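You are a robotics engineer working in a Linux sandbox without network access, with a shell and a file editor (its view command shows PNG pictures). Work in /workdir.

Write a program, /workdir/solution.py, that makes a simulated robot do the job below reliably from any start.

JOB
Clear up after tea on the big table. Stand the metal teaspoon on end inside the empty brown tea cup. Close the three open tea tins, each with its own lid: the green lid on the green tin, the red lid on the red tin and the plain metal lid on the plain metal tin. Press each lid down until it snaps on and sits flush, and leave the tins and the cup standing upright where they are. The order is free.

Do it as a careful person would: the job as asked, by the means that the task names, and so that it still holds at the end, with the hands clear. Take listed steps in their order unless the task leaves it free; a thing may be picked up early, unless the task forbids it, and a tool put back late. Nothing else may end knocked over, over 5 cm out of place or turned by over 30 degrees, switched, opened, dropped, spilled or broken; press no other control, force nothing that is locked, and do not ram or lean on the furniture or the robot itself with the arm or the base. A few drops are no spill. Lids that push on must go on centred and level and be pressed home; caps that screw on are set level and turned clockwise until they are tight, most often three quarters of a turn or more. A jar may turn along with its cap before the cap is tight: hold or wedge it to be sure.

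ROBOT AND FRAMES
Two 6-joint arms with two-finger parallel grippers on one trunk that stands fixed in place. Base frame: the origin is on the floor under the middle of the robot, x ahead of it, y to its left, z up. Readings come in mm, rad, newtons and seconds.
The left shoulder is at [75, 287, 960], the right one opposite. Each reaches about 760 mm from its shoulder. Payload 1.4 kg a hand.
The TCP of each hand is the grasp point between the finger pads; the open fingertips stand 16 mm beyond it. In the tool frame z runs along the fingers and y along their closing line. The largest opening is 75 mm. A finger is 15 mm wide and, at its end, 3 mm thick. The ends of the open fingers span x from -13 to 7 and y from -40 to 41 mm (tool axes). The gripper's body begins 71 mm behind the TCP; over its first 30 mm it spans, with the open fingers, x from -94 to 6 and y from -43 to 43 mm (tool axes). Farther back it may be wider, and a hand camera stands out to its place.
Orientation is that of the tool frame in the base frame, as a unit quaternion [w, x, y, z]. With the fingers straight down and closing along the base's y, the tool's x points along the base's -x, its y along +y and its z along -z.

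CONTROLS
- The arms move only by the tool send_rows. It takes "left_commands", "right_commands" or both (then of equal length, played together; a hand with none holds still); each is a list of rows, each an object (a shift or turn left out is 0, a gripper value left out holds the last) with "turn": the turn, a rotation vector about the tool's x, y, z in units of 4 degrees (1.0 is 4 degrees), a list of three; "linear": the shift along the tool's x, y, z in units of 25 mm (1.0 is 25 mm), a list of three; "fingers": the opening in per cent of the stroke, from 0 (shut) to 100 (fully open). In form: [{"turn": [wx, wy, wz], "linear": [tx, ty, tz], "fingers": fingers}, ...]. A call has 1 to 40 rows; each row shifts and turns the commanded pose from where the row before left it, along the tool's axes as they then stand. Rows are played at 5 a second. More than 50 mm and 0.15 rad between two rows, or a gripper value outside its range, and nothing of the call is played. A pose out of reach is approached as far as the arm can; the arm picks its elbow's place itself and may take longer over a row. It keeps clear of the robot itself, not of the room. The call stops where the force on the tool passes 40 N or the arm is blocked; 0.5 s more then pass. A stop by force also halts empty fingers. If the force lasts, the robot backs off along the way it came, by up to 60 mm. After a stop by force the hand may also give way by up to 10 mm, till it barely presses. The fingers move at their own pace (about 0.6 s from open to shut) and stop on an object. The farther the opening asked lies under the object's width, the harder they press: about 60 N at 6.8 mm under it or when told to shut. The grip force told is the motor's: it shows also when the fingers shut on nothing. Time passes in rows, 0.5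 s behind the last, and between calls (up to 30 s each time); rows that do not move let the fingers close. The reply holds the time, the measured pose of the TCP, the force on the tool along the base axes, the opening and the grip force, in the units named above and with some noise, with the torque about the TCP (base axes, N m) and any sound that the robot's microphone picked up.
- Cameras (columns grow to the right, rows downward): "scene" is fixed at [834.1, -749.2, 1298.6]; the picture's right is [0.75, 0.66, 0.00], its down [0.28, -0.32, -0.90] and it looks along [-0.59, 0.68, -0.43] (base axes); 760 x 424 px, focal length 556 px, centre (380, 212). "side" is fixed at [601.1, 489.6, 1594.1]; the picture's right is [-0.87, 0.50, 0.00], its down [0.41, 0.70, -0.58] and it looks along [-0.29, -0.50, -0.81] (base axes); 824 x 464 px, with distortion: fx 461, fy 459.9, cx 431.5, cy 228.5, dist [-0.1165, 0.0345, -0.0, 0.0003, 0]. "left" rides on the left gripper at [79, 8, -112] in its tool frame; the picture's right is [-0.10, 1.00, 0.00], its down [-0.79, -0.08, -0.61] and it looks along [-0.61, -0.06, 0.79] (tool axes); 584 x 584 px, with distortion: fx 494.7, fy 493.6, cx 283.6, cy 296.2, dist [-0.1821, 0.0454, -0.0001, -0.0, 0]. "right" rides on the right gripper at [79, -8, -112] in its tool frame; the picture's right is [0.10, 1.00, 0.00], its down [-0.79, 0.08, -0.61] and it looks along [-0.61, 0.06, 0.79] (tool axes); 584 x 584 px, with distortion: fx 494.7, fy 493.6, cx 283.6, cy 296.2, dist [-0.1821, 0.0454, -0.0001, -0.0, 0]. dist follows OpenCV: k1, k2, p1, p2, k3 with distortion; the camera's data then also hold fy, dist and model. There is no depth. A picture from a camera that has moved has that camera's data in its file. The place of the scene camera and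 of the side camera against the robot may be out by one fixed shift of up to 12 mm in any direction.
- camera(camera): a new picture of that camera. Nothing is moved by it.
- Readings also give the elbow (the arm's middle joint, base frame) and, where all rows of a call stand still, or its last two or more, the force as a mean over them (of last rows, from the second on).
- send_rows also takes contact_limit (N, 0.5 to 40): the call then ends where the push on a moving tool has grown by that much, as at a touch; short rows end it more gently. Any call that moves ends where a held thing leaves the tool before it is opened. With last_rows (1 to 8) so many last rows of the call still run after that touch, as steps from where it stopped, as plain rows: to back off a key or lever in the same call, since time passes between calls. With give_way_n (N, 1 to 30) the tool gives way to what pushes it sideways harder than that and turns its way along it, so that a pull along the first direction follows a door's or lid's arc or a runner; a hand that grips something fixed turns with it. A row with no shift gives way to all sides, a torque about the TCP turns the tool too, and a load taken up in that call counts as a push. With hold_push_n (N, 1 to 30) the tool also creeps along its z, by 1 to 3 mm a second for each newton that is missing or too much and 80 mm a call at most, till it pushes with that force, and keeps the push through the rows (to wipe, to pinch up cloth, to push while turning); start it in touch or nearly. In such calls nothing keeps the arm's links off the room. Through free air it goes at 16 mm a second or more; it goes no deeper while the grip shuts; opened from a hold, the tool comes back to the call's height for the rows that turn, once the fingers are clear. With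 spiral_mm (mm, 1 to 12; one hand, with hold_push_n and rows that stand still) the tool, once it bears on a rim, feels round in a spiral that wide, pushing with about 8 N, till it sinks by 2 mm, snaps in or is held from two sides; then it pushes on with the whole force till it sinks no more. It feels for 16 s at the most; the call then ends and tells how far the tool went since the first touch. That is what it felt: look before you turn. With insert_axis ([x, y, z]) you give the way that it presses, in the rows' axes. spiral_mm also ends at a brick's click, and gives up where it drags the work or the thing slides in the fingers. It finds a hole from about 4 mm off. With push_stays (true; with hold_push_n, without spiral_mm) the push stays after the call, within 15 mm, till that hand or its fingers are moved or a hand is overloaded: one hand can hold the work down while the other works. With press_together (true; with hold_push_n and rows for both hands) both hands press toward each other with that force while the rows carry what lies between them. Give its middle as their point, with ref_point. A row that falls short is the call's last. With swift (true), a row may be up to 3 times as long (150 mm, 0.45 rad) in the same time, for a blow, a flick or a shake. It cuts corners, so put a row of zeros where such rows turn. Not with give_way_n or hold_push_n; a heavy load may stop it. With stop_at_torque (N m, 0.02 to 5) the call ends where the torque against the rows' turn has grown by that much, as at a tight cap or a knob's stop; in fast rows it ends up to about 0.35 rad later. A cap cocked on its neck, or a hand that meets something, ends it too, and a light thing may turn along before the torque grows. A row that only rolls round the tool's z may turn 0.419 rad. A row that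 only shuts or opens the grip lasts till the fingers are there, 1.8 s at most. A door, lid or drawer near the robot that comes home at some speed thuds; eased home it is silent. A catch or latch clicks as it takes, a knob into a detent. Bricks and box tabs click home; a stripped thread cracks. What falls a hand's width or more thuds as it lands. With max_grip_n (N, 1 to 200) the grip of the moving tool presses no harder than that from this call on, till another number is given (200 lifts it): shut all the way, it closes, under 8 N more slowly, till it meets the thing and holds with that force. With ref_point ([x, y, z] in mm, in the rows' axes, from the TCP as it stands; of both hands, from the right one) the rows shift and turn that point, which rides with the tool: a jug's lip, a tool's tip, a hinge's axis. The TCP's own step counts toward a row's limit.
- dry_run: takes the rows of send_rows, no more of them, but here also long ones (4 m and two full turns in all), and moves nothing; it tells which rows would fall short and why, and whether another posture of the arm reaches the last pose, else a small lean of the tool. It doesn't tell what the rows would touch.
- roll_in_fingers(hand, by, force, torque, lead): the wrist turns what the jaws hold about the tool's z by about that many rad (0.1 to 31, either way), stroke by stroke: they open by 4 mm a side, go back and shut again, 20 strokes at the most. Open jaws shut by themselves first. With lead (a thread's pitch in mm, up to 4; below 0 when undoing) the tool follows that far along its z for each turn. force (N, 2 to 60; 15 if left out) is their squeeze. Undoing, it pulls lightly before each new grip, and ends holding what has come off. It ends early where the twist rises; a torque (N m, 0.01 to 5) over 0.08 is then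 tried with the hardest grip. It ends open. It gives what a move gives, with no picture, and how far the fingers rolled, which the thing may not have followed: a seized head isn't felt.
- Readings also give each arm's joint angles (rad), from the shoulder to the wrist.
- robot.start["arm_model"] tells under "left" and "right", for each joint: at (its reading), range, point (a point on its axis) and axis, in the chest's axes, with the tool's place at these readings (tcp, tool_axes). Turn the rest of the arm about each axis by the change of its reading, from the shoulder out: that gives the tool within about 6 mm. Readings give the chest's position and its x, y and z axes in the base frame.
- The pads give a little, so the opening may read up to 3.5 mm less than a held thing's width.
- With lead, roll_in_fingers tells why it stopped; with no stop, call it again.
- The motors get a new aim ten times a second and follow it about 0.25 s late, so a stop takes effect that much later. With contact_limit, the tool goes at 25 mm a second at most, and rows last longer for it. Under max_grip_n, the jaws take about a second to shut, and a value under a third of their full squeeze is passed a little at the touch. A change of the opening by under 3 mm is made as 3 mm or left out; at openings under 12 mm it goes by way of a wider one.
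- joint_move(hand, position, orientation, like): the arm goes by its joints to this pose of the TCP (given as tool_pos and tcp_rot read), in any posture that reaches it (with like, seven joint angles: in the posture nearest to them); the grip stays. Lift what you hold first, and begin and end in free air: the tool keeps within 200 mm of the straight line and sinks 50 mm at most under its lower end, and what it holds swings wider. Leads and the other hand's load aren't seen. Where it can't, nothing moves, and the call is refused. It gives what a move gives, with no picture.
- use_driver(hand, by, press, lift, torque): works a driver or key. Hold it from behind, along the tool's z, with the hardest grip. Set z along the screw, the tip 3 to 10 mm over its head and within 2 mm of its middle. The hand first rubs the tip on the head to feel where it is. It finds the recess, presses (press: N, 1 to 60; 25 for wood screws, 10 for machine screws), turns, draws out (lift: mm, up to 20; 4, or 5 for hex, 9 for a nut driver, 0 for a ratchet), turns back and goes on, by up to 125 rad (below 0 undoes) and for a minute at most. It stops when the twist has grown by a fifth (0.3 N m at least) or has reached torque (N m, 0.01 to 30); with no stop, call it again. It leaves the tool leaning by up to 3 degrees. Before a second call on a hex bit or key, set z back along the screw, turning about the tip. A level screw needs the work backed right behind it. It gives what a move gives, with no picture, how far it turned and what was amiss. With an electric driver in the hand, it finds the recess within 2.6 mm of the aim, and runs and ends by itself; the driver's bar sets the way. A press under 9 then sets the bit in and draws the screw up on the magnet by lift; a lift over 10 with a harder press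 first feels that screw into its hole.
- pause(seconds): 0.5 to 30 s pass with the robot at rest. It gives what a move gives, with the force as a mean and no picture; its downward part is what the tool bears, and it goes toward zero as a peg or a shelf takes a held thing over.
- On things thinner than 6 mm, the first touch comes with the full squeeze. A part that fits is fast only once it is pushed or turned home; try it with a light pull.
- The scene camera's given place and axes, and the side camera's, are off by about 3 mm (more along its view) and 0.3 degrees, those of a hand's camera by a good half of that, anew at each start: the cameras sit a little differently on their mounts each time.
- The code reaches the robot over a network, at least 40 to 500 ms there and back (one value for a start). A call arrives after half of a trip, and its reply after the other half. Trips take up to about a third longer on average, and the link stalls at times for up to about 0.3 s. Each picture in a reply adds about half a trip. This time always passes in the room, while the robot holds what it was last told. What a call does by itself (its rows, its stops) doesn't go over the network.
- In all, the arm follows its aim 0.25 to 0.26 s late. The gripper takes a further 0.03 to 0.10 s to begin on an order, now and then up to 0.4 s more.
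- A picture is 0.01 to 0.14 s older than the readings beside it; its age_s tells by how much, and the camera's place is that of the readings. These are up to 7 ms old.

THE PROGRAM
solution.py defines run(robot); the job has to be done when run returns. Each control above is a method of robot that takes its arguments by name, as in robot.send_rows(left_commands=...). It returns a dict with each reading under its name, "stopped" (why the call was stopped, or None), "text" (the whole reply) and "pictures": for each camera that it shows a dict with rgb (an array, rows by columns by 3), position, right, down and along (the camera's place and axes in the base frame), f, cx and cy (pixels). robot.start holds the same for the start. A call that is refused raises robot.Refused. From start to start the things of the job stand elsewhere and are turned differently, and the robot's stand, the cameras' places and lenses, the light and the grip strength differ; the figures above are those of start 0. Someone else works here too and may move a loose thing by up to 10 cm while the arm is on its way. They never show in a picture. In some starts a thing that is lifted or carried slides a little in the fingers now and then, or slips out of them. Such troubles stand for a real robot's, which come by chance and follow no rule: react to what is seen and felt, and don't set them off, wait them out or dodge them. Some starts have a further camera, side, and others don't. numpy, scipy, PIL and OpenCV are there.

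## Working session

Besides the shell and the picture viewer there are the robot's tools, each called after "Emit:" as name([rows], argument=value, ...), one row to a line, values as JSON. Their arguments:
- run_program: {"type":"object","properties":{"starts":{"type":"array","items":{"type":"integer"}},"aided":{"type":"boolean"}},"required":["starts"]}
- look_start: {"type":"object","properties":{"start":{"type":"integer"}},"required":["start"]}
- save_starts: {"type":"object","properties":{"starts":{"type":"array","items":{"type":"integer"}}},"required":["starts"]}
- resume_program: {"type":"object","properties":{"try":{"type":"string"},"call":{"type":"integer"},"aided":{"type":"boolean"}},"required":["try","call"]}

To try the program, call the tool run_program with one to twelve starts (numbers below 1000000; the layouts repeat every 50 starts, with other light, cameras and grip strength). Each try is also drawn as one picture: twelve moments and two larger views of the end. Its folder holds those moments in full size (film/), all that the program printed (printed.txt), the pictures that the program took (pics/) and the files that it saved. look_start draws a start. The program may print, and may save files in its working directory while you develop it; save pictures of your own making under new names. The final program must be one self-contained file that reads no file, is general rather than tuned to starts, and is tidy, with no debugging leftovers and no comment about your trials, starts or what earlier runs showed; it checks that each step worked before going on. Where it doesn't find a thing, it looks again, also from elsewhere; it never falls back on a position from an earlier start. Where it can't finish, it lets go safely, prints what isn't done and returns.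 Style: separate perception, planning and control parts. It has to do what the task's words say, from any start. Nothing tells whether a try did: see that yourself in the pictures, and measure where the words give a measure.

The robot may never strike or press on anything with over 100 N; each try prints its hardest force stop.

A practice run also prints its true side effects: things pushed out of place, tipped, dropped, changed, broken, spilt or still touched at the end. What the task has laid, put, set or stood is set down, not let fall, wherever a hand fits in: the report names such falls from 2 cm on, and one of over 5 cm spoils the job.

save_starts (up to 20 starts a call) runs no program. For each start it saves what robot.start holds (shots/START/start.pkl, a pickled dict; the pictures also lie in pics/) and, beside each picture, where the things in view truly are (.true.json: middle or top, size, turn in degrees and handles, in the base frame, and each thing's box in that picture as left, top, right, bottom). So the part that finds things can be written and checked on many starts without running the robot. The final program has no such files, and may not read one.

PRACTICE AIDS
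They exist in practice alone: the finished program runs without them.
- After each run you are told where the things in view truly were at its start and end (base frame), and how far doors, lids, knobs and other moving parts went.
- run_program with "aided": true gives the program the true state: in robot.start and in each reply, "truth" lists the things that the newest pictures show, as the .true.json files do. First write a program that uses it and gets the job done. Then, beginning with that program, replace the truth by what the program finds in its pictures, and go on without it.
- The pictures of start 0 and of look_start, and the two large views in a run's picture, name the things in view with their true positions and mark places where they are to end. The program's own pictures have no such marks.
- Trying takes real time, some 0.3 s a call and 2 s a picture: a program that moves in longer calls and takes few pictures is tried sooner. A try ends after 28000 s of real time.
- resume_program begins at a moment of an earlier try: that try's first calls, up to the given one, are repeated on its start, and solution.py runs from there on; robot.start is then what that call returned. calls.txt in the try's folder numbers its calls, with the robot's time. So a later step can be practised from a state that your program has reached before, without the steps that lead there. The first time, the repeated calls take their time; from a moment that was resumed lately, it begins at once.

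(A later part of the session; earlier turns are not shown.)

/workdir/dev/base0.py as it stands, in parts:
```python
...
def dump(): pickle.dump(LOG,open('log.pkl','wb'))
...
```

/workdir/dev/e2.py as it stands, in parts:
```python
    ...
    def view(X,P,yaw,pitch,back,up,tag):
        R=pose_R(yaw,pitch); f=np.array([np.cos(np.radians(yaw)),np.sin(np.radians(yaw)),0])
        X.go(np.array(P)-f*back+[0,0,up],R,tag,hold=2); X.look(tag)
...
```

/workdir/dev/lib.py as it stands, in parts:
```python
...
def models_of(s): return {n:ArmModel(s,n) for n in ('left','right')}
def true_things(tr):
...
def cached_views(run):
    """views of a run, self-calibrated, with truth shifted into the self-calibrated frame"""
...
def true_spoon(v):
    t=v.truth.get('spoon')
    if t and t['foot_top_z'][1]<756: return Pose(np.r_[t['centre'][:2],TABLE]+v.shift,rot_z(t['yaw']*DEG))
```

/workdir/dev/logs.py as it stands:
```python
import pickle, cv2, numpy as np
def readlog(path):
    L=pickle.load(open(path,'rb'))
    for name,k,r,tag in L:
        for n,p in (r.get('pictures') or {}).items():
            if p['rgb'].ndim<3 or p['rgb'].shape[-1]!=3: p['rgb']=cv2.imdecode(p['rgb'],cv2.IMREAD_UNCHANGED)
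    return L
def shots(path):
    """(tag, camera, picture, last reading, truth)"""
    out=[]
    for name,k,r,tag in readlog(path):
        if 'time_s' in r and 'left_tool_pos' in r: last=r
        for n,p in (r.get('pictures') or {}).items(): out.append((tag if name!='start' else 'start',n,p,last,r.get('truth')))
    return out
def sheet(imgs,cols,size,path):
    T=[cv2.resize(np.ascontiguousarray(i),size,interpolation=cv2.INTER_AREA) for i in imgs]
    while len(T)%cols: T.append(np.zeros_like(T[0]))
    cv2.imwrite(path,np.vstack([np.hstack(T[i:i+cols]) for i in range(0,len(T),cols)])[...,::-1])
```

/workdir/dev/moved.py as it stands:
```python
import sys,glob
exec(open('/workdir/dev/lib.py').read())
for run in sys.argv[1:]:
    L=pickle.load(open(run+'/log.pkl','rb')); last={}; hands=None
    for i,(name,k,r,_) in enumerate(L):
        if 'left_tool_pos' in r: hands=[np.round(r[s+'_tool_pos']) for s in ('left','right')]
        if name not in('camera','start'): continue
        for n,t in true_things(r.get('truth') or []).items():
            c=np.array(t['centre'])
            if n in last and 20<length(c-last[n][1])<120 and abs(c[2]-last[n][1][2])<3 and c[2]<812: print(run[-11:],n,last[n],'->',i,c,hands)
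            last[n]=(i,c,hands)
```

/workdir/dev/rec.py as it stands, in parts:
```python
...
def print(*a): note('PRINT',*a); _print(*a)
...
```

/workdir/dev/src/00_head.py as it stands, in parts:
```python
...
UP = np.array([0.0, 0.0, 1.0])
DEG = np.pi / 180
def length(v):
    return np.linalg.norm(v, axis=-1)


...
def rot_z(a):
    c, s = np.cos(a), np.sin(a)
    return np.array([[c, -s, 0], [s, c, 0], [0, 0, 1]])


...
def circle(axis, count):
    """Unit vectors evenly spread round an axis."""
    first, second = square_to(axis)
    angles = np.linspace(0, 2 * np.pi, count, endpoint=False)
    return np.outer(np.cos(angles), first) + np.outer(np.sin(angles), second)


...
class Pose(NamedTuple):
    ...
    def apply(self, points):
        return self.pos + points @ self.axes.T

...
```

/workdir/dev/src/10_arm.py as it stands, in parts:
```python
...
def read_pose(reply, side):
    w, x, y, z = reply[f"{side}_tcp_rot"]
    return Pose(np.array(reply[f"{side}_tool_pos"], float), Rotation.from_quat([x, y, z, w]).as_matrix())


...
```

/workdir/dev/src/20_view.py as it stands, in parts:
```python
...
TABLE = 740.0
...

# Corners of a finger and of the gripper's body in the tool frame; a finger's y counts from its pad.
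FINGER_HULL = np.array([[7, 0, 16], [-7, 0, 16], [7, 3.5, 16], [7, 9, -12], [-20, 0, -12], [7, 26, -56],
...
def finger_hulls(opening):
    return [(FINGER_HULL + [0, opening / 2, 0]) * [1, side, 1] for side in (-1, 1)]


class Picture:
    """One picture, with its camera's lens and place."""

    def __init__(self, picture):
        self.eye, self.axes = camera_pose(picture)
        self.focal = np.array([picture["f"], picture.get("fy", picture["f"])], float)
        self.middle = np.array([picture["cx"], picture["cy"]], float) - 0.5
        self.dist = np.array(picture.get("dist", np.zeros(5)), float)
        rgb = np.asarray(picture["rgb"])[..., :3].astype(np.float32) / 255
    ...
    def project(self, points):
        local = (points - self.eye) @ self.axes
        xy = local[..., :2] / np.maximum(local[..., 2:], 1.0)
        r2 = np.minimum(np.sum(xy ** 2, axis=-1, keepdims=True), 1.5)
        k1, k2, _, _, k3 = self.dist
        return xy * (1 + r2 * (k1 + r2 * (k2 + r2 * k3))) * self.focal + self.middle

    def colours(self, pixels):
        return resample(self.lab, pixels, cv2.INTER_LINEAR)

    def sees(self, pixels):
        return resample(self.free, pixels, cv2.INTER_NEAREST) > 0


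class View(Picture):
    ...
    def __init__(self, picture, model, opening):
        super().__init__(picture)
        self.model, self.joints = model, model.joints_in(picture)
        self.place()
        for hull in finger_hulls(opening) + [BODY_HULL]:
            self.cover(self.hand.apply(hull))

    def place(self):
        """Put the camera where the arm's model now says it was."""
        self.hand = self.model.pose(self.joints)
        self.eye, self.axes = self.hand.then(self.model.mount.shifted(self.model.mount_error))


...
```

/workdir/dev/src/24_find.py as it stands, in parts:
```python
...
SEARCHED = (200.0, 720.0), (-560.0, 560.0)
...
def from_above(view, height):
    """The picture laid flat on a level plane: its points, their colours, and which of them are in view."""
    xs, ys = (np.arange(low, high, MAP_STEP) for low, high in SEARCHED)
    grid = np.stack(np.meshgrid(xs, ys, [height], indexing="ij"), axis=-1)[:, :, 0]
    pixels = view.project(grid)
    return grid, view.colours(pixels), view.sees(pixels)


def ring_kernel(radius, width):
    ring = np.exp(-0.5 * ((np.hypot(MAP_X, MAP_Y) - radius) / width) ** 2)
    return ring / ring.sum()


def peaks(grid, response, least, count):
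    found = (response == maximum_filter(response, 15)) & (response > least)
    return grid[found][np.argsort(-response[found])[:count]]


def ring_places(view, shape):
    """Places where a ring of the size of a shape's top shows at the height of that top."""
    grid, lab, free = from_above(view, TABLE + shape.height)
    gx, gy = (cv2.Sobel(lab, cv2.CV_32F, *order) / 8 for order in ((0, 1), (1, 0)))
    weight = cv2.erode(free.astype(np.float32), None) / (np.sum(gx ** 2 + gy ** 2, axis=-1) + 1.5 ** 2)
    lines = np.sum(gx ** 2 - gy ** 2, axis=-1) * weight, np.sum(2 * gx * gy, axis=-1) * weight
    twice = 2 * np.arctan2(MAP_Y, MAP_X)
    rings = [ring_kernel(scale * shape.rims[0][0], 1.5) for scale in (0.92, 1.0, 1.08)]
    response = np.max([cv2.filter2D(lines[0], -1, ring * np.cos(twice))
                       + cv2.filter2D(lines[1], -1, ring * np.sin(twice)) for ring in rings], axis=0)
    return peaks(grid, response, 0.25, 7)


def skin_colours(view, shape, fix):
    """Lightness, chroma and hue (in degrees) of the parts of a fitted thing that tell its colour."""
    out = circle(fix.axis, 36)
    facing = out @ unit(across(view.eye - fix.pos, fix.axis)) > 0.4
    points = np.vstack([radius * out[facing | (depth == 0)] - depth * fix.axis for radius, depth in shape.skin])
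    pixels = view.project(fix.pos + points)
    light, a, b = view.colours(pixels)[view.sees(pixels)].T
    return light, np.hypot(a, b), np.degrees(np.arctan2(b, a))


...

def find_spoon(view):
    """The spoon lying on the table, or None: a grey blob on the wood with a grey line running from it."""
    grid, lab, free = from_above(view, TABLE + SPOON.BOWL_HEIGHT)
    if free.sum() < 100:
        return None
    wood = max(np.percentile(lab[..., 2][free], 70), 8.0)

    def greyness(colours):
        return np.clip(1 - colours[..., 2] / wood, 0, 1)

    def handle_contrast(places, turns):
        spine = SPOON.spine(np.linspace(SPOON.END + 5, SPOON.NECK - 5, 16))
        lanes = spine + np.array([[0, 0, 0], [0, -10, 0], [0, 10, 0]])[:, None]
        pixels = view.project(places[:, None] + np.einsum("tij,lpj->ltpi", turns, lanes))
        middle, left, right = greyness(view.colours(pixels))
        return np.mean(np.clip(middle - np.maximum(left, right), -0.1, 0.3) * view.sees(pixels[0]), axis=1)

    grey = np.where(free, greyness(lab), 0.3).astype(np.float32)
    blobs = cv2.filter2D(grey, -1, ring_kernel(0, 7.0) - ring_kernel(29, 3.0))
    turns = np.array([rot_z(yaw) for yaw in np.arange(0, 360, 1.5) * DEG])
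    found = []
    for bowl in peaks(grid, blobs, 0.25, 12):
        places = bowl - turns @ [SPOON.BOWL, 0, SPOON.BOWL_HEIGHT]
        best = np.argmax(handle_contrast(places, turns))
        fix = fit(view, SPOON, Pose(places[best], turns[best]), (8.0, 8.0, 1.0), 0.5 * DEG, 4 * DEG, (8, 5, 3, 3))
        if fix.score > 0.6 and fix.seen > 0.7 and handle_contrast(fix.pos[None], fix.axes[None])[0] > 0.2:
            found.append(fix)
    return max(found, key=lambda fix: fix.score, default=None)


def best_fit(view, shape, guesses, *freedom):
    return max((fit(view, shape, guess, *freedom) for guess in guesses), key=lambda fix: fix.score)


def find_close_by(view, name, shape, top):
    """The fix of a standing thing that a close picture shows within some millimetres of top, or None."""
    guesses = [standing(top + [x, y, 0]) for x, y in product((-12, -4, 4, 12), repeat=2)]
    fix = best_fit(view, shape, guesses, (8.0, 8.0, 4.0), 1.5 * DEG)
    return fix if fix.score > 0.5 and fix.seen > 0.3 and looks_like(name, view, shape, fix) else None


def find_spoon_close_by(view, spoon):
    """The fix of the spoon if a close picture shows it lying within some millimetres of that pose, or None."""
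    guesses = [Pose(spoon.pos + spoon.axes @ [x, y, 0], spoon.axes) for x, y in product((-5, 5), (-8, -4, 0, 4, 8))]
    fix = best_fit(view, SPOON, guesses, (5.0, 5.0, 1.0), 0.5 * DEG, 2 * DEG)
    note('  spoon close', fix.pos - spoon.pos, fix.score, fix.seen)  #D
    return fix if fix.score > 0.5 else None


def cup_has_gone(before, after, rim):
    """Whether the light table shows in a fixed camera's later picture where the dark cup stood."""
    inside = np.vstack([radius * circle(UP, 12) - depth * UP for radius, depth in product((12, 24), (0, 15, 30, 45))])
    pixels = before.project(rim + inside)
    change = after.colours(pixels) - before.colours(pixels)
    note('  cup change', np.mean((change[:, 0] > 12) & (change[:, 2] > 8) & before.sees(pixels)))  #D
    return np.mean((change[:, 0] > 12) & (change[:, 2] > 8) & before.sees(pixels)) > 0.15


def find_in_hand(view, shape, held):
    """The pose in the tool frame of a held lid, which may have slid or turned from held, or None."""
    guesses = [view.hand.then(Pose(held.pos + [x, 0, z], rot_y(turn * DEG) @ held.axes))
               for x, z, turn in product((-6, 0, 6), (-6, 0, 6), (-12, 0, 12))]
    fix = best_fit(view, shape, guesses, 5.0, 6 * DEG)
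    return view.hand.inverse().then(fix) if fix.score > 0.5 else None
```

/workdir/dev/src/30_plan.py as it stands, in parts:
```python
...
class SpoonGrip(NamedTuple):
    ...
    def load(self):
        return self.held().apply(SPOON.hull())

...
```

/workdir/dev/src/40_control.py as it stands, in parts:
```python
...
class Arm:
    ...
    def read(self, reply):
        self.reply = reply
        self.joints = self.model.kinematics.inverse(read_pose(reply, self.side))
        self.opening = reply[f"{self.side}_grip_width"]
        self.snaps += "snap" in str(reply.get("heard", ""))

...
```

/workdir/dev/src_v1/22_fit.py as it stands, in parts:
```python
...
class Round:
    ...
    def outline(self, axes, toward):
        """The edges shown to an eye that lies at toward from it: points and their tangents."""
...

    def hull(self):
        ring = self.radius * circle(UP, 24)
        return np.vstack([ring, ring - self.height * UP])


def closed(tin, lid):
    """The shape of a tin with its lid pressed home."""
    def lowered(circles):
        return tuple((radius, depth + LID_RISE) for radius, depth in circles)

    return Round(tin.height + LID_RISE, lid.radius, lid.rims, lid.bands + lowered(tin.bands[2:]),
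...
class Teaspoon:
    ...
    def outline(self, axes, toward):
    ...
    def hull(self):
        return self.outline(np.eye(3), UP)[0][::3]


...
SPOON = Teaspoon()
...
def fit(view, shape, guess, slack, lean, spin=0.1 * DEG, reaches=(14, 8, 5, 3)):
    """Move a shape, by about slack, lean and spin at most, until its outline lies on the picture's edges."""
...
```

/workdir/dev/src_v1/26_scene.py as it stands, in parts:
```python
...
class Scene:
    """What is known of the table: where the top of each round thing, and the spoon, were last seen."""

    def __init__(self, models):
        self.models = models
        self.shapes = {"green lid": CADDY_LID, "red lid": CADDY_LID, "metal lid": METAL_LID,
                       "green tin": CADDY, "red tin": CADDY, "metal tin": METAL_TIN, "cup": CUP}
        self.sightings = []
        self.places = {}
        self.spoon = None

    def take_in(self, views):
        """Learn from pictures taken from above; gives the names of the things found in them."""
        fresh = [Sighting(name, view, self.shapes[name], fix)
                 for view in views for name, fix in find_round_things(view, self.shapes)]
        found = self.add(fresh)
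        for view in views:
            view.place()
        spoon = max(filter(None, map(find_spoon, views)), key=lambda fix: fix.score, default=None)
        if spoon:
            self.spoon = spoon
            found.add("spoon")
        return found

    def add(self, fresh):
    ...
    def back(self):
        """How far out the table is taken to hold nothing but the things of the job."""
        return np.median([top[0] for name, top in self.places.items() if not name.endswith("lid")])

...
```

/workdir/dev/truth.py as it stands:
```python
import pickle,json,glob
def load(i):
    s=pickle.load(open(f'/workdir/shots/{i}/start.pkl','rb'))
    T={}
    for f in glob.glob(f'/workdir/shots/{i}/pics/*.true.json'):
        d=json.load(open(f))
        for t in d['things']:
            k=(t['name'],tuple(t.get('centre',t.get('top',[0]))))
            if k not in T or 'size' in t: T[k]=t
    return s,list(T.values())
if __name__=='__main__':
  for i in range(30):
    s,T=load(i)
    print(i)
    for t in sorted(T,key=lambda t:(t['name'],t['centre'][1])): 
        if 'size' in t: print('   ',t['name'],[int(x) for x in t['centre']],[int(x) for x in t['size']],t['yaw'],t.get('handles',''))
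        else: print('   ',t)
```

View /tmp/s3.png

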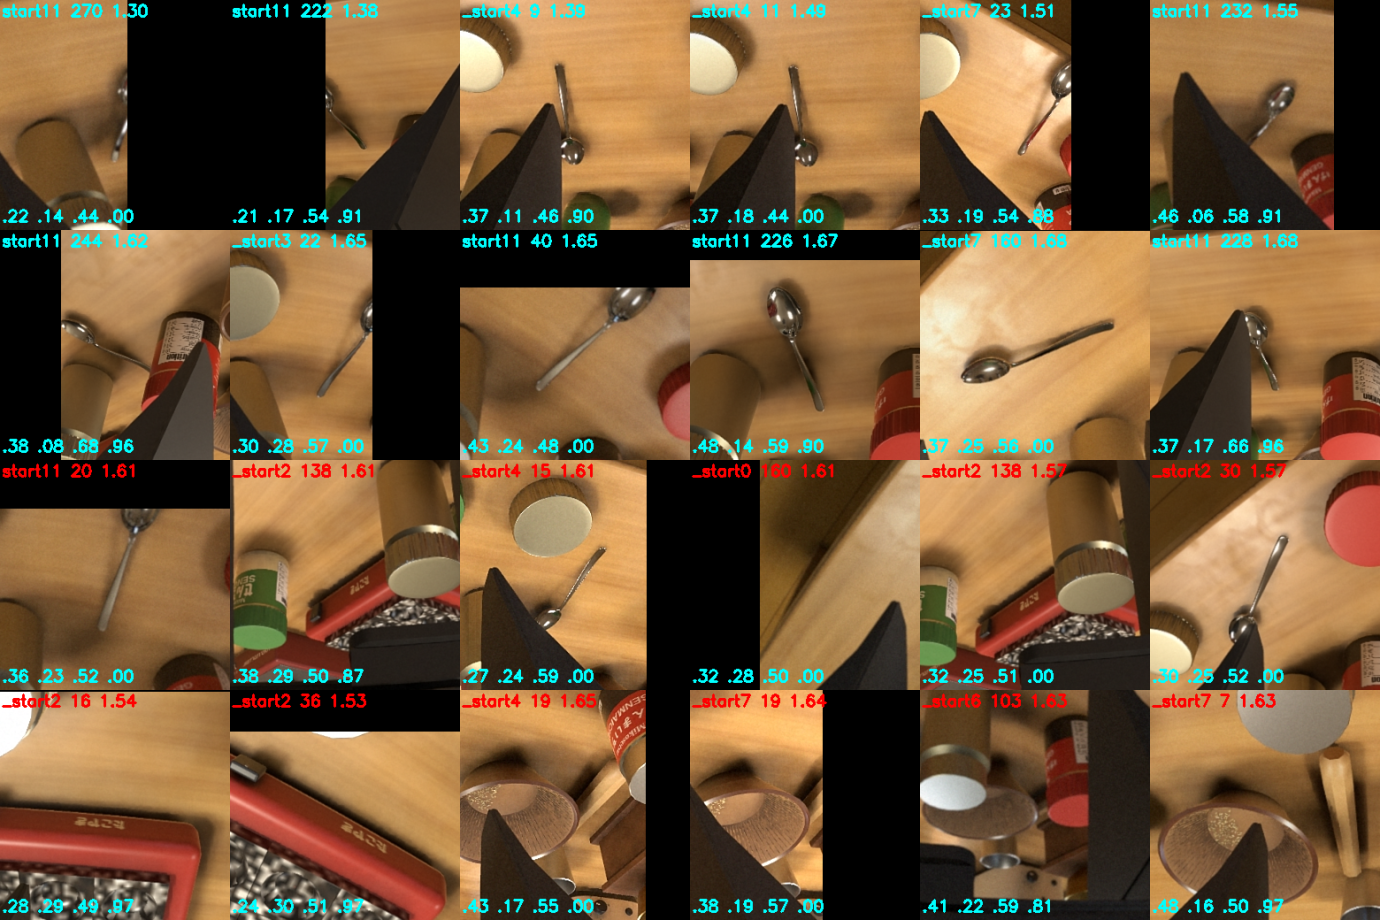

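```bash
cd /workdir && cat > dev/t25.py <<'E'
exec(open('/workdir/dev/lib.py').read())
def cands(view):
    grid, lab, free = from_above(view, TABLE + SPOON.BOWL_HEIGHT)
    if free.sum() < 100: return []
    wood = max(np.percentile(lab[..., 2][free], 70), 8.0)
    hue=np.arctan2(lab[...,2],lab[...,1]); wh=np.median(hue[free&(lab[...,2]>=.8*wood)])
    def greyness(colours): return np.clip(1 - colours[..., 2] / wood, 0, 1)
    def handle_contrast(places, turns):
        spine = SPOON.spine(np.linspace(SPOON.END + 5, SPOON.NECK - 5, 16))
        lanes = spine + np.array([[0, 0, 0], [0, -10, 0], [0, 10, 0]])[:, None]
        pixels = view.project(places[:, None] + np.einsum("tij,lpj->ltpi", turns, lanes))
        middle, left, right = greyness(view.colours(pixels))
        return np.mean(np.clip(middle - np.maximum(left, right), -0.1, 0.3) * view.sees(pixels[0]), axis=1)
    grey = np.where(free, greyness(lab), 0.3).astype(np.float32)
    blobs = cv2.filter2D(grey, -1, ring_kernel(0, 7.0) - ring_kernel(29, 3.0))
    turns = np.array([rot_z(yaw) for yaw in np.arange(0, 360, 1.5) * DEG])
    out=[]
    for rank,bowl in enumerate(peaks(grid, blobs, 0.22, 16)):
        places = bowl - turns @ [SPOON.BOWL, 0, SPOON.BOWL_HEIGHT]
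        hc=handle_contrast(places, turns); best = np.argmax(hc)
        fix = best_fit(view, SPOON, [Pose(places[best]+x*turns[best][:,0], turns[best]) for x in (-7,0,7)], (8.0, 8.0, 1.0), 0.5 * DEG, 4 * DEG, (8, 5, 3, 3))
        P=Pose(fix.pos,fix.axes)
        x=np.linspace(-70,70,15); half=np.interp(x,(-70,15,45,70),(13,13,24,18))
        around=np.vstack([np.c_[x,s*half,0*x+4] for s in(-1,1)]+[[[-80,0,2],[-80,5,2],[-80,-5,2],[82,0,8],[82,6,8],[82,-6,8]]]); px=view.project(P.apply(around)); c=view.colours(px); se=view.sees(px)
        h=np.arctan2(c[:,2],c[:,1]); w=((c[:,2]>.45*wood)&(abs(h-wh)<12*DEG))
        d=length(c[:15]-c[15:30])/wood; both=se[:15]&se[15:30]
        inside=np.array([SPOON.BOWL,0,9])+np.vstack([r*circle(UP,16)*[1.55,1,1] for r in(2,4,6,8,10)]); px=view.project(P.apply(inside)); bl=view.colours(px); s2=view.sees(px)
        tex=bl[:,0].std()/(bl[:,0].mean()+16); chroma=np.hypot(bl[:,1],bl[:,2]); bg=np.mean(np.clip(1-chroma/wood,0,1)*s2)
        out.append((fix,[rank,blobs[tuple(np.argwhere((grid==bowl).all(-1))[0])],hc[best],handle_contrast(fix.pos[None], fix.axes[None])[0],fix.score,fix.seen,w[se].mean() if se.any() else 0,bg,tex,np.median(d[both]) if both.any() else 1]))
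    return out
R=[]
for run in sys.argv[1:]:
    V=cached_views(os.path.basename(run))
    for j,v in enumerate(V):
        if v.eye[2]<1030 or v.opening<20: continue
        Ts=[true_spoon(u) for u in V[max(j-4,0):j+5]]; Ts=[T for T in Ts if T]
        for f,F in cands(v):
            good=any(length(f.pos-T.pos)<15 and f.axes[:,0]@T.axes[:,0]>.98 for T in Ts)
            near=any(length(f.pos-T.pos)<35 and f.axes[:,0]@T.axes[:,0]>.95 for T in Ts)
            good=good or (v.run=='013_start7' and length(f.pos-[432,10,740])<9 and F[4]>.55)
            if good or not near: R.append((v.run,v.i,good,f.pos,F))
pickle.dump(R,open('/tmp/spoonG.pkl','wb'))
E
time python dev/t25.py runs/010* runs/011* runs/013*; cat > dev/t26.py <<'E'
import pickle,numpy as np,sys
np.set_printoptions(precision=2,suppress=True,linewidth=200)
from scipy.optimize import minimize
R=pickle.load(open('/tmp/spoonG.pkl','rb'))
F=np.array([r[4] for r in R]); g=np.array([bool(r[2]) for r in R]); P=np.array([r[3] for r in R]); key=[(r[0],r[1]) for r in R]
ok=(F[:,5]>.75)
names='rank,blob,hc0,hc,score,seen,wood,bg,tex,unlike'.split(',')
print(len(R),g.sum(),(g&ok).sum())
for j in range(1,10): print(names[j],np.percentile(F[g&ok,j],[3,10,50,90]),np.percentile(F[~g&ok,j],[10,50,90,99]))
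def rep(nm,E):
    best={}
    for k,e,gg,o in zip(key,E,g,ok):
        if gg and o: best[k]=max(best.get(k,-99),e)
    t=np.sort(list(best.values())); print(nm,len(t),'true low',t[:14],np.median(t))
    f=np.where(~g&ok)[0]; f=f[np.argsort(-E[f])][:8]; print('  false',[(round(float(E[i]),2),int(P[i][0]),int(P[i][1])) for i in f])
for cols in ([1,3,4,6],[3,4,6,7],[1,3,4,6,9],[3,4,6,7,8],[1,3,4,6,7,8,9]):
    X=F[ok][:,cols]; y=g[ok]*2-1.
    w=minimize(lambda w:np.logaddexp(0,-y*(X@w[:-1]+w[-1])).sum()+.002*w[:-1]@w[:-1],np.zeros(len(cols)+1)).x
    print([names[c] for c in cols],w); rep('',F[:,cols]@w[:-1]+w[-1])
E
python dev/t26.py
```

```text
2789 118 98
blob [0.32 0.38 0.5  0.63] [0.24 0.3  0.41 0.51]
hc0 [0.16 0.2  0.28 0.3 ] [0.01 0.05 0.16 0.29]
hc [0.16 0.2  0.29 0.3 ] [-0.02  0.03  0.14  0.27]
score [0.48 0.58 0.7  0.82] [0.19 0.34 0.48 0.62]
seen [0.77 0.85 1.   1.  ] [0.85 1.   1.   1.  ]
wood [0.96 1.   1.   1.  ] [0.22 0.62 0.92 1.  ]
bg [0.3  0.59 0.66 0.73] [0.32 0.55 0.81 0.97]
tex [0.21 0.24 0.3  0.37] [0.02 0.16 0.34 0.54]
unlike [0.07 0.08 0.15 0.32] [0.17 0.57 1.04 1.43]
['blob', 'hc', 'score', 'wood'] [ 13.64  14.35  22.52  25.41 -45.83]
 98 true low [-5.1  -1.57 -1.22  0.79  0.96  1.01  1.03  1.22  1.23  1.86  2.06  2.45  2.55  3.48] 6.1539322960219565
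  false [(0.5, 679, 252), (-0.72, 319, -250), (-0.97, 694, 197), (-1.0, 703, 216), (-1.14, 693, 197), (-1.22, 669, 248), (-1.38, 689, 218), (-1.41, 689, 217)]
['hc', 'score', 'wood', 'bg'] [ 16.51  25.89  25.82   4.07 -45.81]
 98 true low [-4.05 -2.09 -1.78 -1.22  0.    1.03  1.12  1.12  1.15  1.23  1.32  1.71  2.25  2.39] 5.227565862189696
  false [(0.6, 679, 252), (-0.39, 743, 166), (-0.44, 634, 143), (-0.55, 319, -250), (-0.71, 689, 218), (-0.8, 669, 248), (-1.09, 693, 210), (-1.18, 703, 216)]
['blob', 'hc', 'score', 'wood', 'unlike'] [ 13.12  12.87  22.06  24.97  -1.43 -44.22]
 98 true low [-5.91 -1.17 -0.82  0.82  0.88  0.97  1.08  1.18  1.41  1.98  2.12  2.4   2.42  3.43] 5.9696196657048475
  false [(0.61, 679, 252), (-0.9, 703, 216), (-1.11, 669, 248), (-1.12, 319, -250), (-1.16, 694, 197), (-1.22, 689, 218), (-1.24, 693, 197), (-1.33, 634, 143)]
['hc', 'score', 'wood', 'bg', 'tex'] [ 17.95  25.55  29.55   3.5   -7.26 -47.2 ]
 98 true low [-3.52 -1.44 -0.94 -0.59  0.05  1.04  1.06  1.08  1.3   1.34  1.87  2.1   2.37  2.43] 5.26665525430003
  false [(1.31, 679, 252), (0.08, 319, -250), (-0.23, 308, -185), (-0.6, 634, 143), (-0.69, 743, 166), (-0.78, 669, 248), (-1.02, 694, 197), (-1.12, 693, 197)]
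['blob', 'hc', 'score', 'wood', 'bg', 'tex', 'unlike'] [ 16.91  13.09  23.09  25.86  -4.77  -6.25  -1.27 -42.79]
 98 true low [-5.61 -0.13  0.28  0.67  0.79  0.82  1.42  1.79  1.84  1.89  2.32  2.69  2.7   2.92] 6.15369903820325
  false [(0.68, 679, 252), (-0.46, 319, -250), (-1.04, 694, 197), (-1.14, 693, 197), (-1.54, 308, -185), (-1.54, 669, 248), (-1.56, 703, 216), (-1.63, 640, 166)]
real	0m58.874s
user	0m59.319s
sys	0m0.692s
```

```bash
cd /workdir && python - <<'E'
import re
p='dev/src/24_find.py'; s=open(p).read()
a=s.index('def find_spoon(view):'); b=s.index('def best_fit(')
new='''def best_fit(view, shape, guesses, *freedom):
    return max((fit(view, shape, guess, *freedom) for guess in guesses), key=lambda fix: fix.score)


def find_spoons(view):
    """What may be the spoon lying on the table, as (evidence, fix): a grey blob and line with wood all round."""
    grid, lab, free = from_above(view, TABLE + SPOON.BOWL_HEIGHT)
    if free.sum() < 100:
        return []
    wood = max(np.percentile(lab[..., 2][free], 70), 8.0)
    wood_hue = np.median(hue_of(lab[free & (lab[..., 2] >= min(0.8 * wood, lab[..., 2][free].max()))]))

    def greyness(colours):
        return np.clip(1 - colours[..., 2] / wood, 0, 1)

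    def handle_contrast(places, turns):
        spine = SPOON.spine(np.linspace(SPOON.END + 5, SPOON.NECK - 5, 16))
        lanes = spine + np.array([[0, 0, 0], [0, -10, 0], [0, 10, 0]])[:, None]
        pixels = view.project(places[:, None] + np.einsum("tij,lpj->ltpi", turns, lanes))
        middle, left, right = greyness(view.colours(pixels))
        return np.mean(np.clip(middle - np.maximum(left, right), -0.1, 0.3) * view.sees(pixels[0]), axis=1)

    def wood_round(fix):
        pixels = view.project(fix.pos + SPOON.surround() @ fix.axes.T)
        colours = view.colours(pixels)[view.sees(pixels)]
        return np.sum((colours[:, 2] > 0.45 * wood) & (np.abs(hue_of(colours) - wood_hue) < 12)) / max(len(colours), 1)

    grey = np.where(free, greyness(lab), 0.3).astype(np.float32)
    blobs = cv2.filter2D(grey, -1, ring_kernel(0, 7.0) - ring_kernel(29, 3.0))
    turns = np.array([rot_z(yaw) for yaw in np.arange(0, 360, 1.5) * DEG])
    found = []
    for peak in peaks(blobs, 0.22, 16):
        places = grid[peak] - turns @ [SPOON.BOWL, 0, SPOON.BOWL_HEIGHT]
        best = np.argmax(handle_contrast(places, turns))
        guesses = [Pose(places[best] + turns[best] @ [x, 0, 0], turns[best]) for x in (-7, 0, 7)]
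        fix = best_fit(view, SPOON, guesses, (8.0, 8.0, 1.0), 0.5 * DEG, 4 * DEG, (8, 5, 3, 3))
        if fix.seen > 0.75:
            contrast = blobs[peak] + handle_contrast(fix.pos[None], fix.axes[None])[0]
            found.append((fix.score + wood_round(fix) + 0.6 * contrast, fix))
    return found


'''
c=s.index('def find_close_by(')
s=s[:a]+new+s[c:]
s=s.replace('''def peaks(grid, response, least, count):
    found = (response == maximum_filter(response, 15)) & (response > least)
    return grid[found][np.argsort(-response[found])[:count]]
''','''def peaks(response, least, count):
    """Where the highest peaks of a map lie, as indices."""
    found = zip(*np.nonzero((response == maximum_filter(response, 15)) & (response > least)))
    return sorted(found, key=lambda index: -response[index])[:count]


def hue_of(lab):
    return np.degrees(np.arctan2(lab[..., 2], lab[..., 1]))
''')
s=s.replace("    return peaks(grid, response, 0.25, 7)","    return [grid[peak] for peak in peaks(response, 0.25, 7)]")
s=s.replace('''    light, a, b = view.colours(pixels)[view.sees(pixels)].T
    return light, np.hypot(a, b), np.degrees(np.arctan2(b, a))''','''    lab = view.colours(pixels)[view.sees(pixels)]
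    return lab[:, 0], length(lab[:, 1:]), hue_of(lab)''')
s=s.replace("return fix if fix.score > 0.5 else None\n\n\ndef cup_has_gone","return fix if fix.score > 0.42 else None\n\n\ndef cup_has_gone")
open(p,'w').write(s)
p='dev/src/22_fit.py'; s=open(p).read()
s=s.replace('''    def hull(self):
        return self.outline(np.eye(3), UP)[0][::3]
''','''    def hull(self):
        return self.outline(np.eye(3), UP)[0][::3]

    def surround(self):
        """Points on the table about a centimetre outside the outline."""
        x = np.linspace(self.END, self.TIP, 15)
        half = np.interp(x, (self.END, self.NECK, self.BOWL, self.TIP), (13, 13, 24, 18))
        ends = list(product((self.END - 10, self.TIP + 12), (-5, 0, 5), [4]))
        return np.vstack([np.column_stack([x, side * half, 4 + 0 * x]) for side in (-1, 1)] + [ends])
''')
open(p,'w').write(s)
p='dev/src/26_scene.py'; s=open(p).read()
s=s.replace('''        spoon = max(filter(None, map(find_spoon, views)), key=lambda fix: fix.score, default=None)
        if spoon:
            self.spoon = spoon
            found.add("spoon")
        return found
''','''        spoons = [(evidence - self.doubt(fix.pos), fix) for view in views for evidence, fix in find_spoons(view)]
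        evidence, spoon = max(spoons, key=lambda entry: entry[0], default=(0.0, None))
        if evidence > self.SPOON_EVIDENCE:
            self.spoon = spoon
            found.add("spoon")
        return found

    def doubt(self, place):
        """What speaks against the spoon lying there: other things stand far back, and it is not moved far."""
        far_back = place[0] > self.back() + 80
        far_off = self.spoon is not None and length(place - self.spoon.pos) > 130
        return 0.15 * far_back + 0.15 * far_off
''')
s=s.replace('''    """What is known of the table: where the top of each round thing, and the spoon, were last seen."""
''','''    """What is known of the table: where the top of each round thing, and the spoon, were last seen."""

    SPOON_EVIDENCE = 1.92
''')
s=s.replace('''        return np.median([top[0] for name, top in self.places.items() if not name.endswith("lid")])''','''        return np.median([top[0] for name, top in self.places.items() if not name.endswith("lid")] or SEARCHED[0])''')
open(p,'w').write(s)
E
cat > dev/t20.py <<'E'
exec(open('/workdir/dev/lib.py').read())
runs=sys.argv[1:]; bad=[]; n=ok=0; TE=[]; FE=[]
for run in runs:
    V=cached_views(os.path.basename(run))
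    for j,v in enumerate(V):
        if v.eye[2]<1030 or v.opening<20: continue
        Ts=[T for T in (true_spoon(u) for u in V[max(j-4,0):j+5]) if T]
        T=true_spoon(v); C=find_spoons(v)
        for e,f in C:
            if not any(length(f.pos-T.pos)<35 and f.axes[:,0]@T.axes[:,0]>.95 for T in Ts): FE.append((round(e,2),v.run[-7:],v.i,f.pos[:2].round().tolist()))
        if T is None: continue
        g=fit(v,SPOON,T,(5.,5.,1.),.5*DEG,3*DEG,(8,5,3,3))
        if g.seen<.85: continue
        e=max([e for e,f in C if length(f.pos-T.pos)<15 and f.axes[:,0]@T.axes[:,0]>.98],default=0); TE.append(e)
        if e<1.92:
            px=v.project(T.pos).astype(int); im=cv2.copyMakeBorder(v.rgb,130,130,130,130,0)[px[1]:px[1]+260,px[0]:px[0]+260].copy()
            cv2.putText(im,f'{v.run[-7:]} {v.i} {e:.2f}',(2,20),0,.65,(0,255,255),2); bad.append(im)
print(len(TE),np.sort(TE)[:20],np.median(TE)); print([(float(a),*b) for a,*b in sorted(FE)[::-1][:10]])
if bad: sheet(bad[::max(1,len(bad)//24)][:30],6,(200,200),'/tmp/s3.png')
E
python dev/t20.py runs/010* runs/011* runs/013*; python - <<'E'
exec(open('/workdir/dev/lib.py').read())
L=pickle.load(open('/workdir/runs/013_start11/log.pkl','rb')); last={}
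for name,k,r,_ in L:
    for n,t in true_things(r.get('truth') or []).items(): last[n]=t
for n,t in last.items(): print(n,t['centre'],t.get('yaw'))
E
```

```text
82 [0.   1.95 1.95 2.   2.05 2.06 2.06 2.07 2.07 2.07 2.08 2.09 2.09 2.1  2.1  2.1  2.1  2.11 2.11 2.11] 2.1851806687268764
[(2.29, '_start7', 138, [438.0, 10.0]), (2.1, '_start7', 166, [427.0, 10.0]), (1.98, '_start7', 162, [425.0, 10.0]), (1.94, '_start7', 164, [425.0, 11.0]), (1.93, '_start7', 160, [424.0, 10.0]), (1.92, '_start7', 95, [679.0, 252.0]), (1.86, '_start4', 19, [694.0, 198.0]), (1.86, '_start0', 160, [319.0, -250.0]), (1.85, '_start7', 19, [669.0, 248.0]), (1.85, '_start4', 7, [704.0, 217.0])]
metal tin [554.0, -116.0, 805.0] -14.0
spoon [536.0, -33.0, 747.0] 179.0
cup [556.0, 189.0, 779.0] 86.0
metal lid [554.0, -116.0, 861.0] 92.0
green tin [576.0, -346.0, 794.0] -139.0
red tin [578.0, 66.0, 794.0] 1.0
red lid [578.0, 66.0, 839.0] 97.0
green lid [576.0, -346.0, 839.0] 83.0
```

```bash
cd /workdir && cat > dev/t27.py <<'E'
exec(open('/workdir/dev/lib.py').read())
from truth import load
I=[]
for st,cam in ((0,'side'),(0,'scene')):
    s,T=load(st); M=models_of(s); pic=Picture(s['pictures'][cam])
    for side in ('left','right'):
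        hand=read_pose(s,side); c=pic.project(hand.apply(np.array([-20,0,-80.]))); 
        K=5; x0,y0=(c-[70,70]).astype(int); im=cv2.copyMakeBorder(np.ascontiguousarray(s['pictures'][cam]['rgb']),200,200,200,200,0)[y0+200:y0+340,x0+200:x0+340]
        im=cv2.resize(im,None,fx=K,fy=K,interpolation=cv2.INTER_CUBIC)
        box=np.array(list(product((-94,6),(-43,43),(-71,-101))),float)
        for a,b in combinations(box,2):
            if (a!=b).sum()==1:
                p,q=((pic.project(hand.apply(np.array([a,b])))-[x0,y0]+.5)*K).astype(int); cv2.line(im,tuple(p),tuple(q),(0,255,0),1)
        for y in(-37.5,37.5):
            p=((pic.project(hand.apply(np.array([0,y,16.])))-[x0,y0]+.5)*K).astype(int); cv2.circle(im,tuple(p),3,(255,0,0),-1)
        I.append(im)
sheet(I,2,(600,600),'/tmp/s1.png')
E
python dev/t27.py
```

```text
(no output)
```

View /tmp/s1.png

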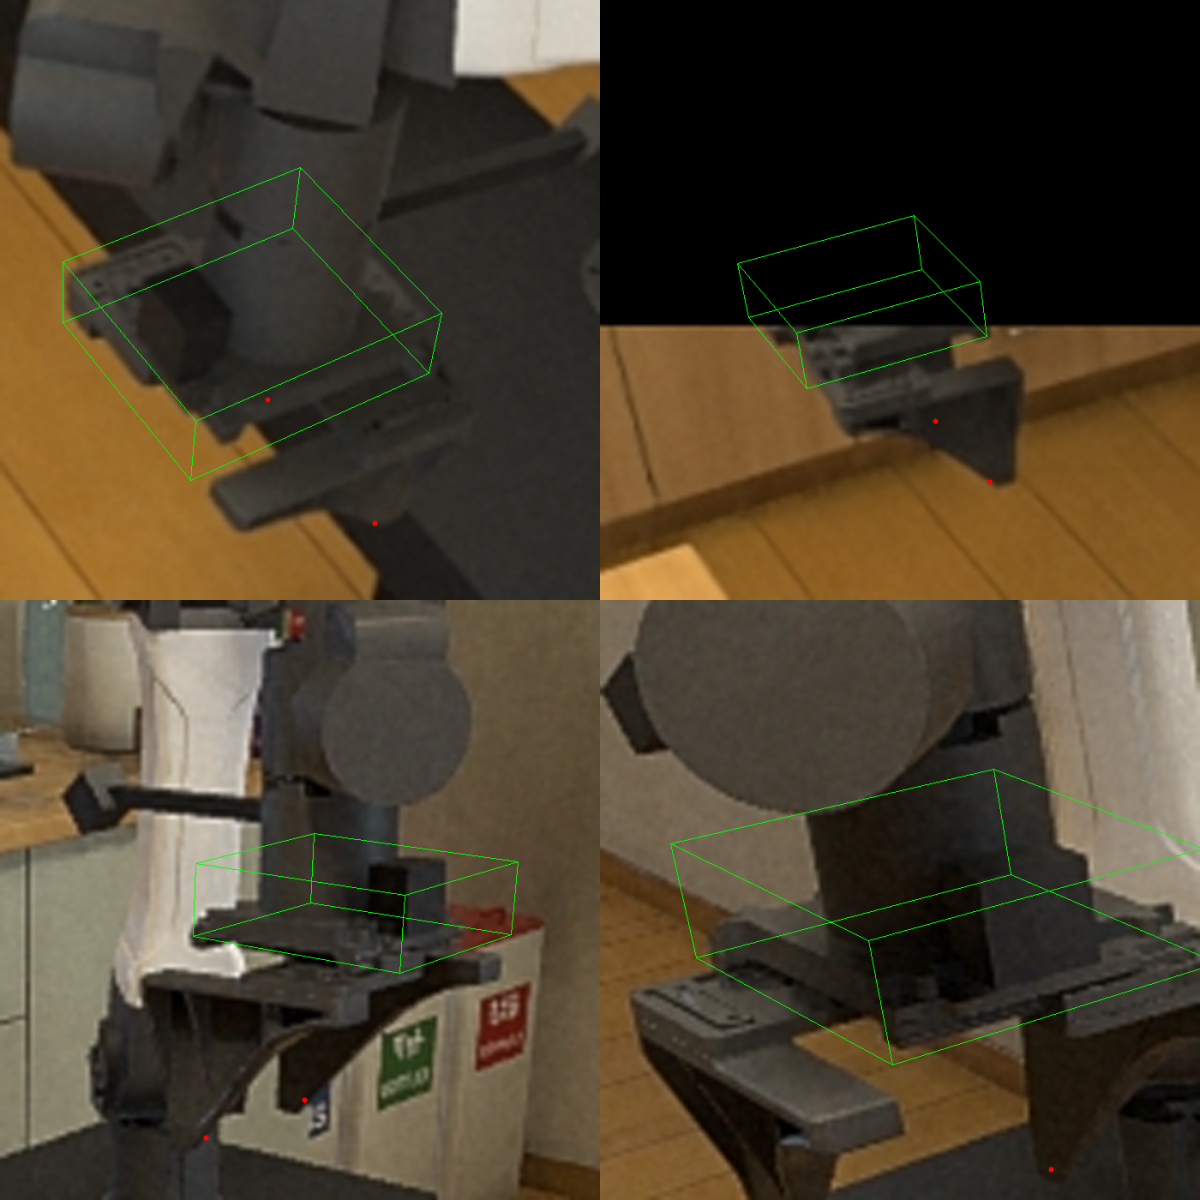

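```bash
cd /workdir && python dev/moved.py runs/01[0-3]* runs/009* 2>&1 | cut -c1-260 | head -20; python - <<'E'
p='dev/src/20_view.py'; s=open(p).read()
a=s.index('# Corners of a finger'); b=s.index('class Picture:')
s=s[:a]+'''# Corners of a finger, of its carrier and of the gripper's body in the tool frame; the first two count y from the pad.
FINGER_HULL = np.array([[7, 0, 16], [-7, 0, 16], [7, 3.5, 16], [7, 9, -12], [-20, 0, -12], [7, 26, -56],
                        [7, 26, -75], [7, 0, -75], [-60, 0, -75], [-60, 26, -75]], float)
CARRIER_HULL = np.array(list(product((-92, 7), (0, 26), (-58, -70))), float)
BODY_HULL = np.array(list(product((-95, 8), (-44, 44), (-68, -100))), float)


def gripper_hulls(opening):
    fingers = product((FINGER_HULL, CARRIER_HULL), (-1, 1))
    return [BODY_HULL] + [(hull + [0, opening / 2, 0]) * [1, side, 1] for hull, side in fingers]


'''+s[b:]
s=s.replace("for hull in finger_hulls(opening) + [BODY_HULL]:","for hull in gripper_hulls(opening):")
open(p,'w').write(s)
E
cat > dev/t28.py <<'E'
exec(open('/workdir/dev/lib.py').read())
V=cached_views('013_start2'); I=[]
for v in [V[0],[v for v in V if 20<v.opening<40][0],[v for v in V if v.opening<10][0]]:
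    im=np.clip((v.rgb/255.)**.5*255,0,255).astype(np.uint8).copy()
    for h in gripper_hulls(v.opening):
        cv2.polylines(im,[cv2.convexHull(np.clip(v.project(v.hand.apply(h)),-3000,3000).astype(np.int32))],True,(0,255,0),1)
    I.append(im)
sheet(I,3,(500,500),'/tmp/s1.png')
E
python dev/t28.py
```

```text
013_start11 spoon (201, array([468., -30., 747.]), [array([265., 440., 997.]), array([374., -66., 995.])]) -> 204 [536. -33. 747.] [array([265., 440., 997.]), array([483., -14., 803.])]
/013_start6 spoon (137, array([353.,   4., 747.]), [array([277.,  63., 985.]), array([ 258., -450.,  996.])]) -> 140 [406. -72. 747.] [array([339.,  42., 785.]), array([ 258., -450.,  997.])]
/013_start7 spoon (129, array([387.,  96., 747.]), [array([267., 443., 997.]), array([312.,  31., 992.])]) -> 132 [444.  11. 747.] [array([267., 443., 997.]), array([407., 118., 798.])]
009_start11 green tin (42, array([ 574., -349.,  794.]), [array([263., 449., 998.]), array([ 397., -170.,  831.])]) -> 46 [ 568. -271.  794.] [array([263., 449., 998.]), array([ 526., -350.,  906.])]
/009_start2 green tin (42, array([ 450., -358.,  794.]), [array([259., 450., 998.]), array([ 298., -174.,  830.])]) -> 46 [ 386. -395.  795.] [array([259., 450., 998.]), array([ 401., -352.,  902.])]
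/009_start3 red tin (13, array([511.,  82., 794.]), [array([362., 110., 831.]), array([ 258., -401., 1001.])]) -> 17 [550.   7. 794.] [array([468., 107., 905.]), array([ 258., -401., 1001.])]
/009_start7 green tin (42, array([ 530., -171.,  794.]), [array([260., 449., 997.]), array([ 364., -104.,  831.])]) -> 46 [ 533. -115.  794.] [array([260., 449., 997.]), array([ 483., -182.,  904.])]
```

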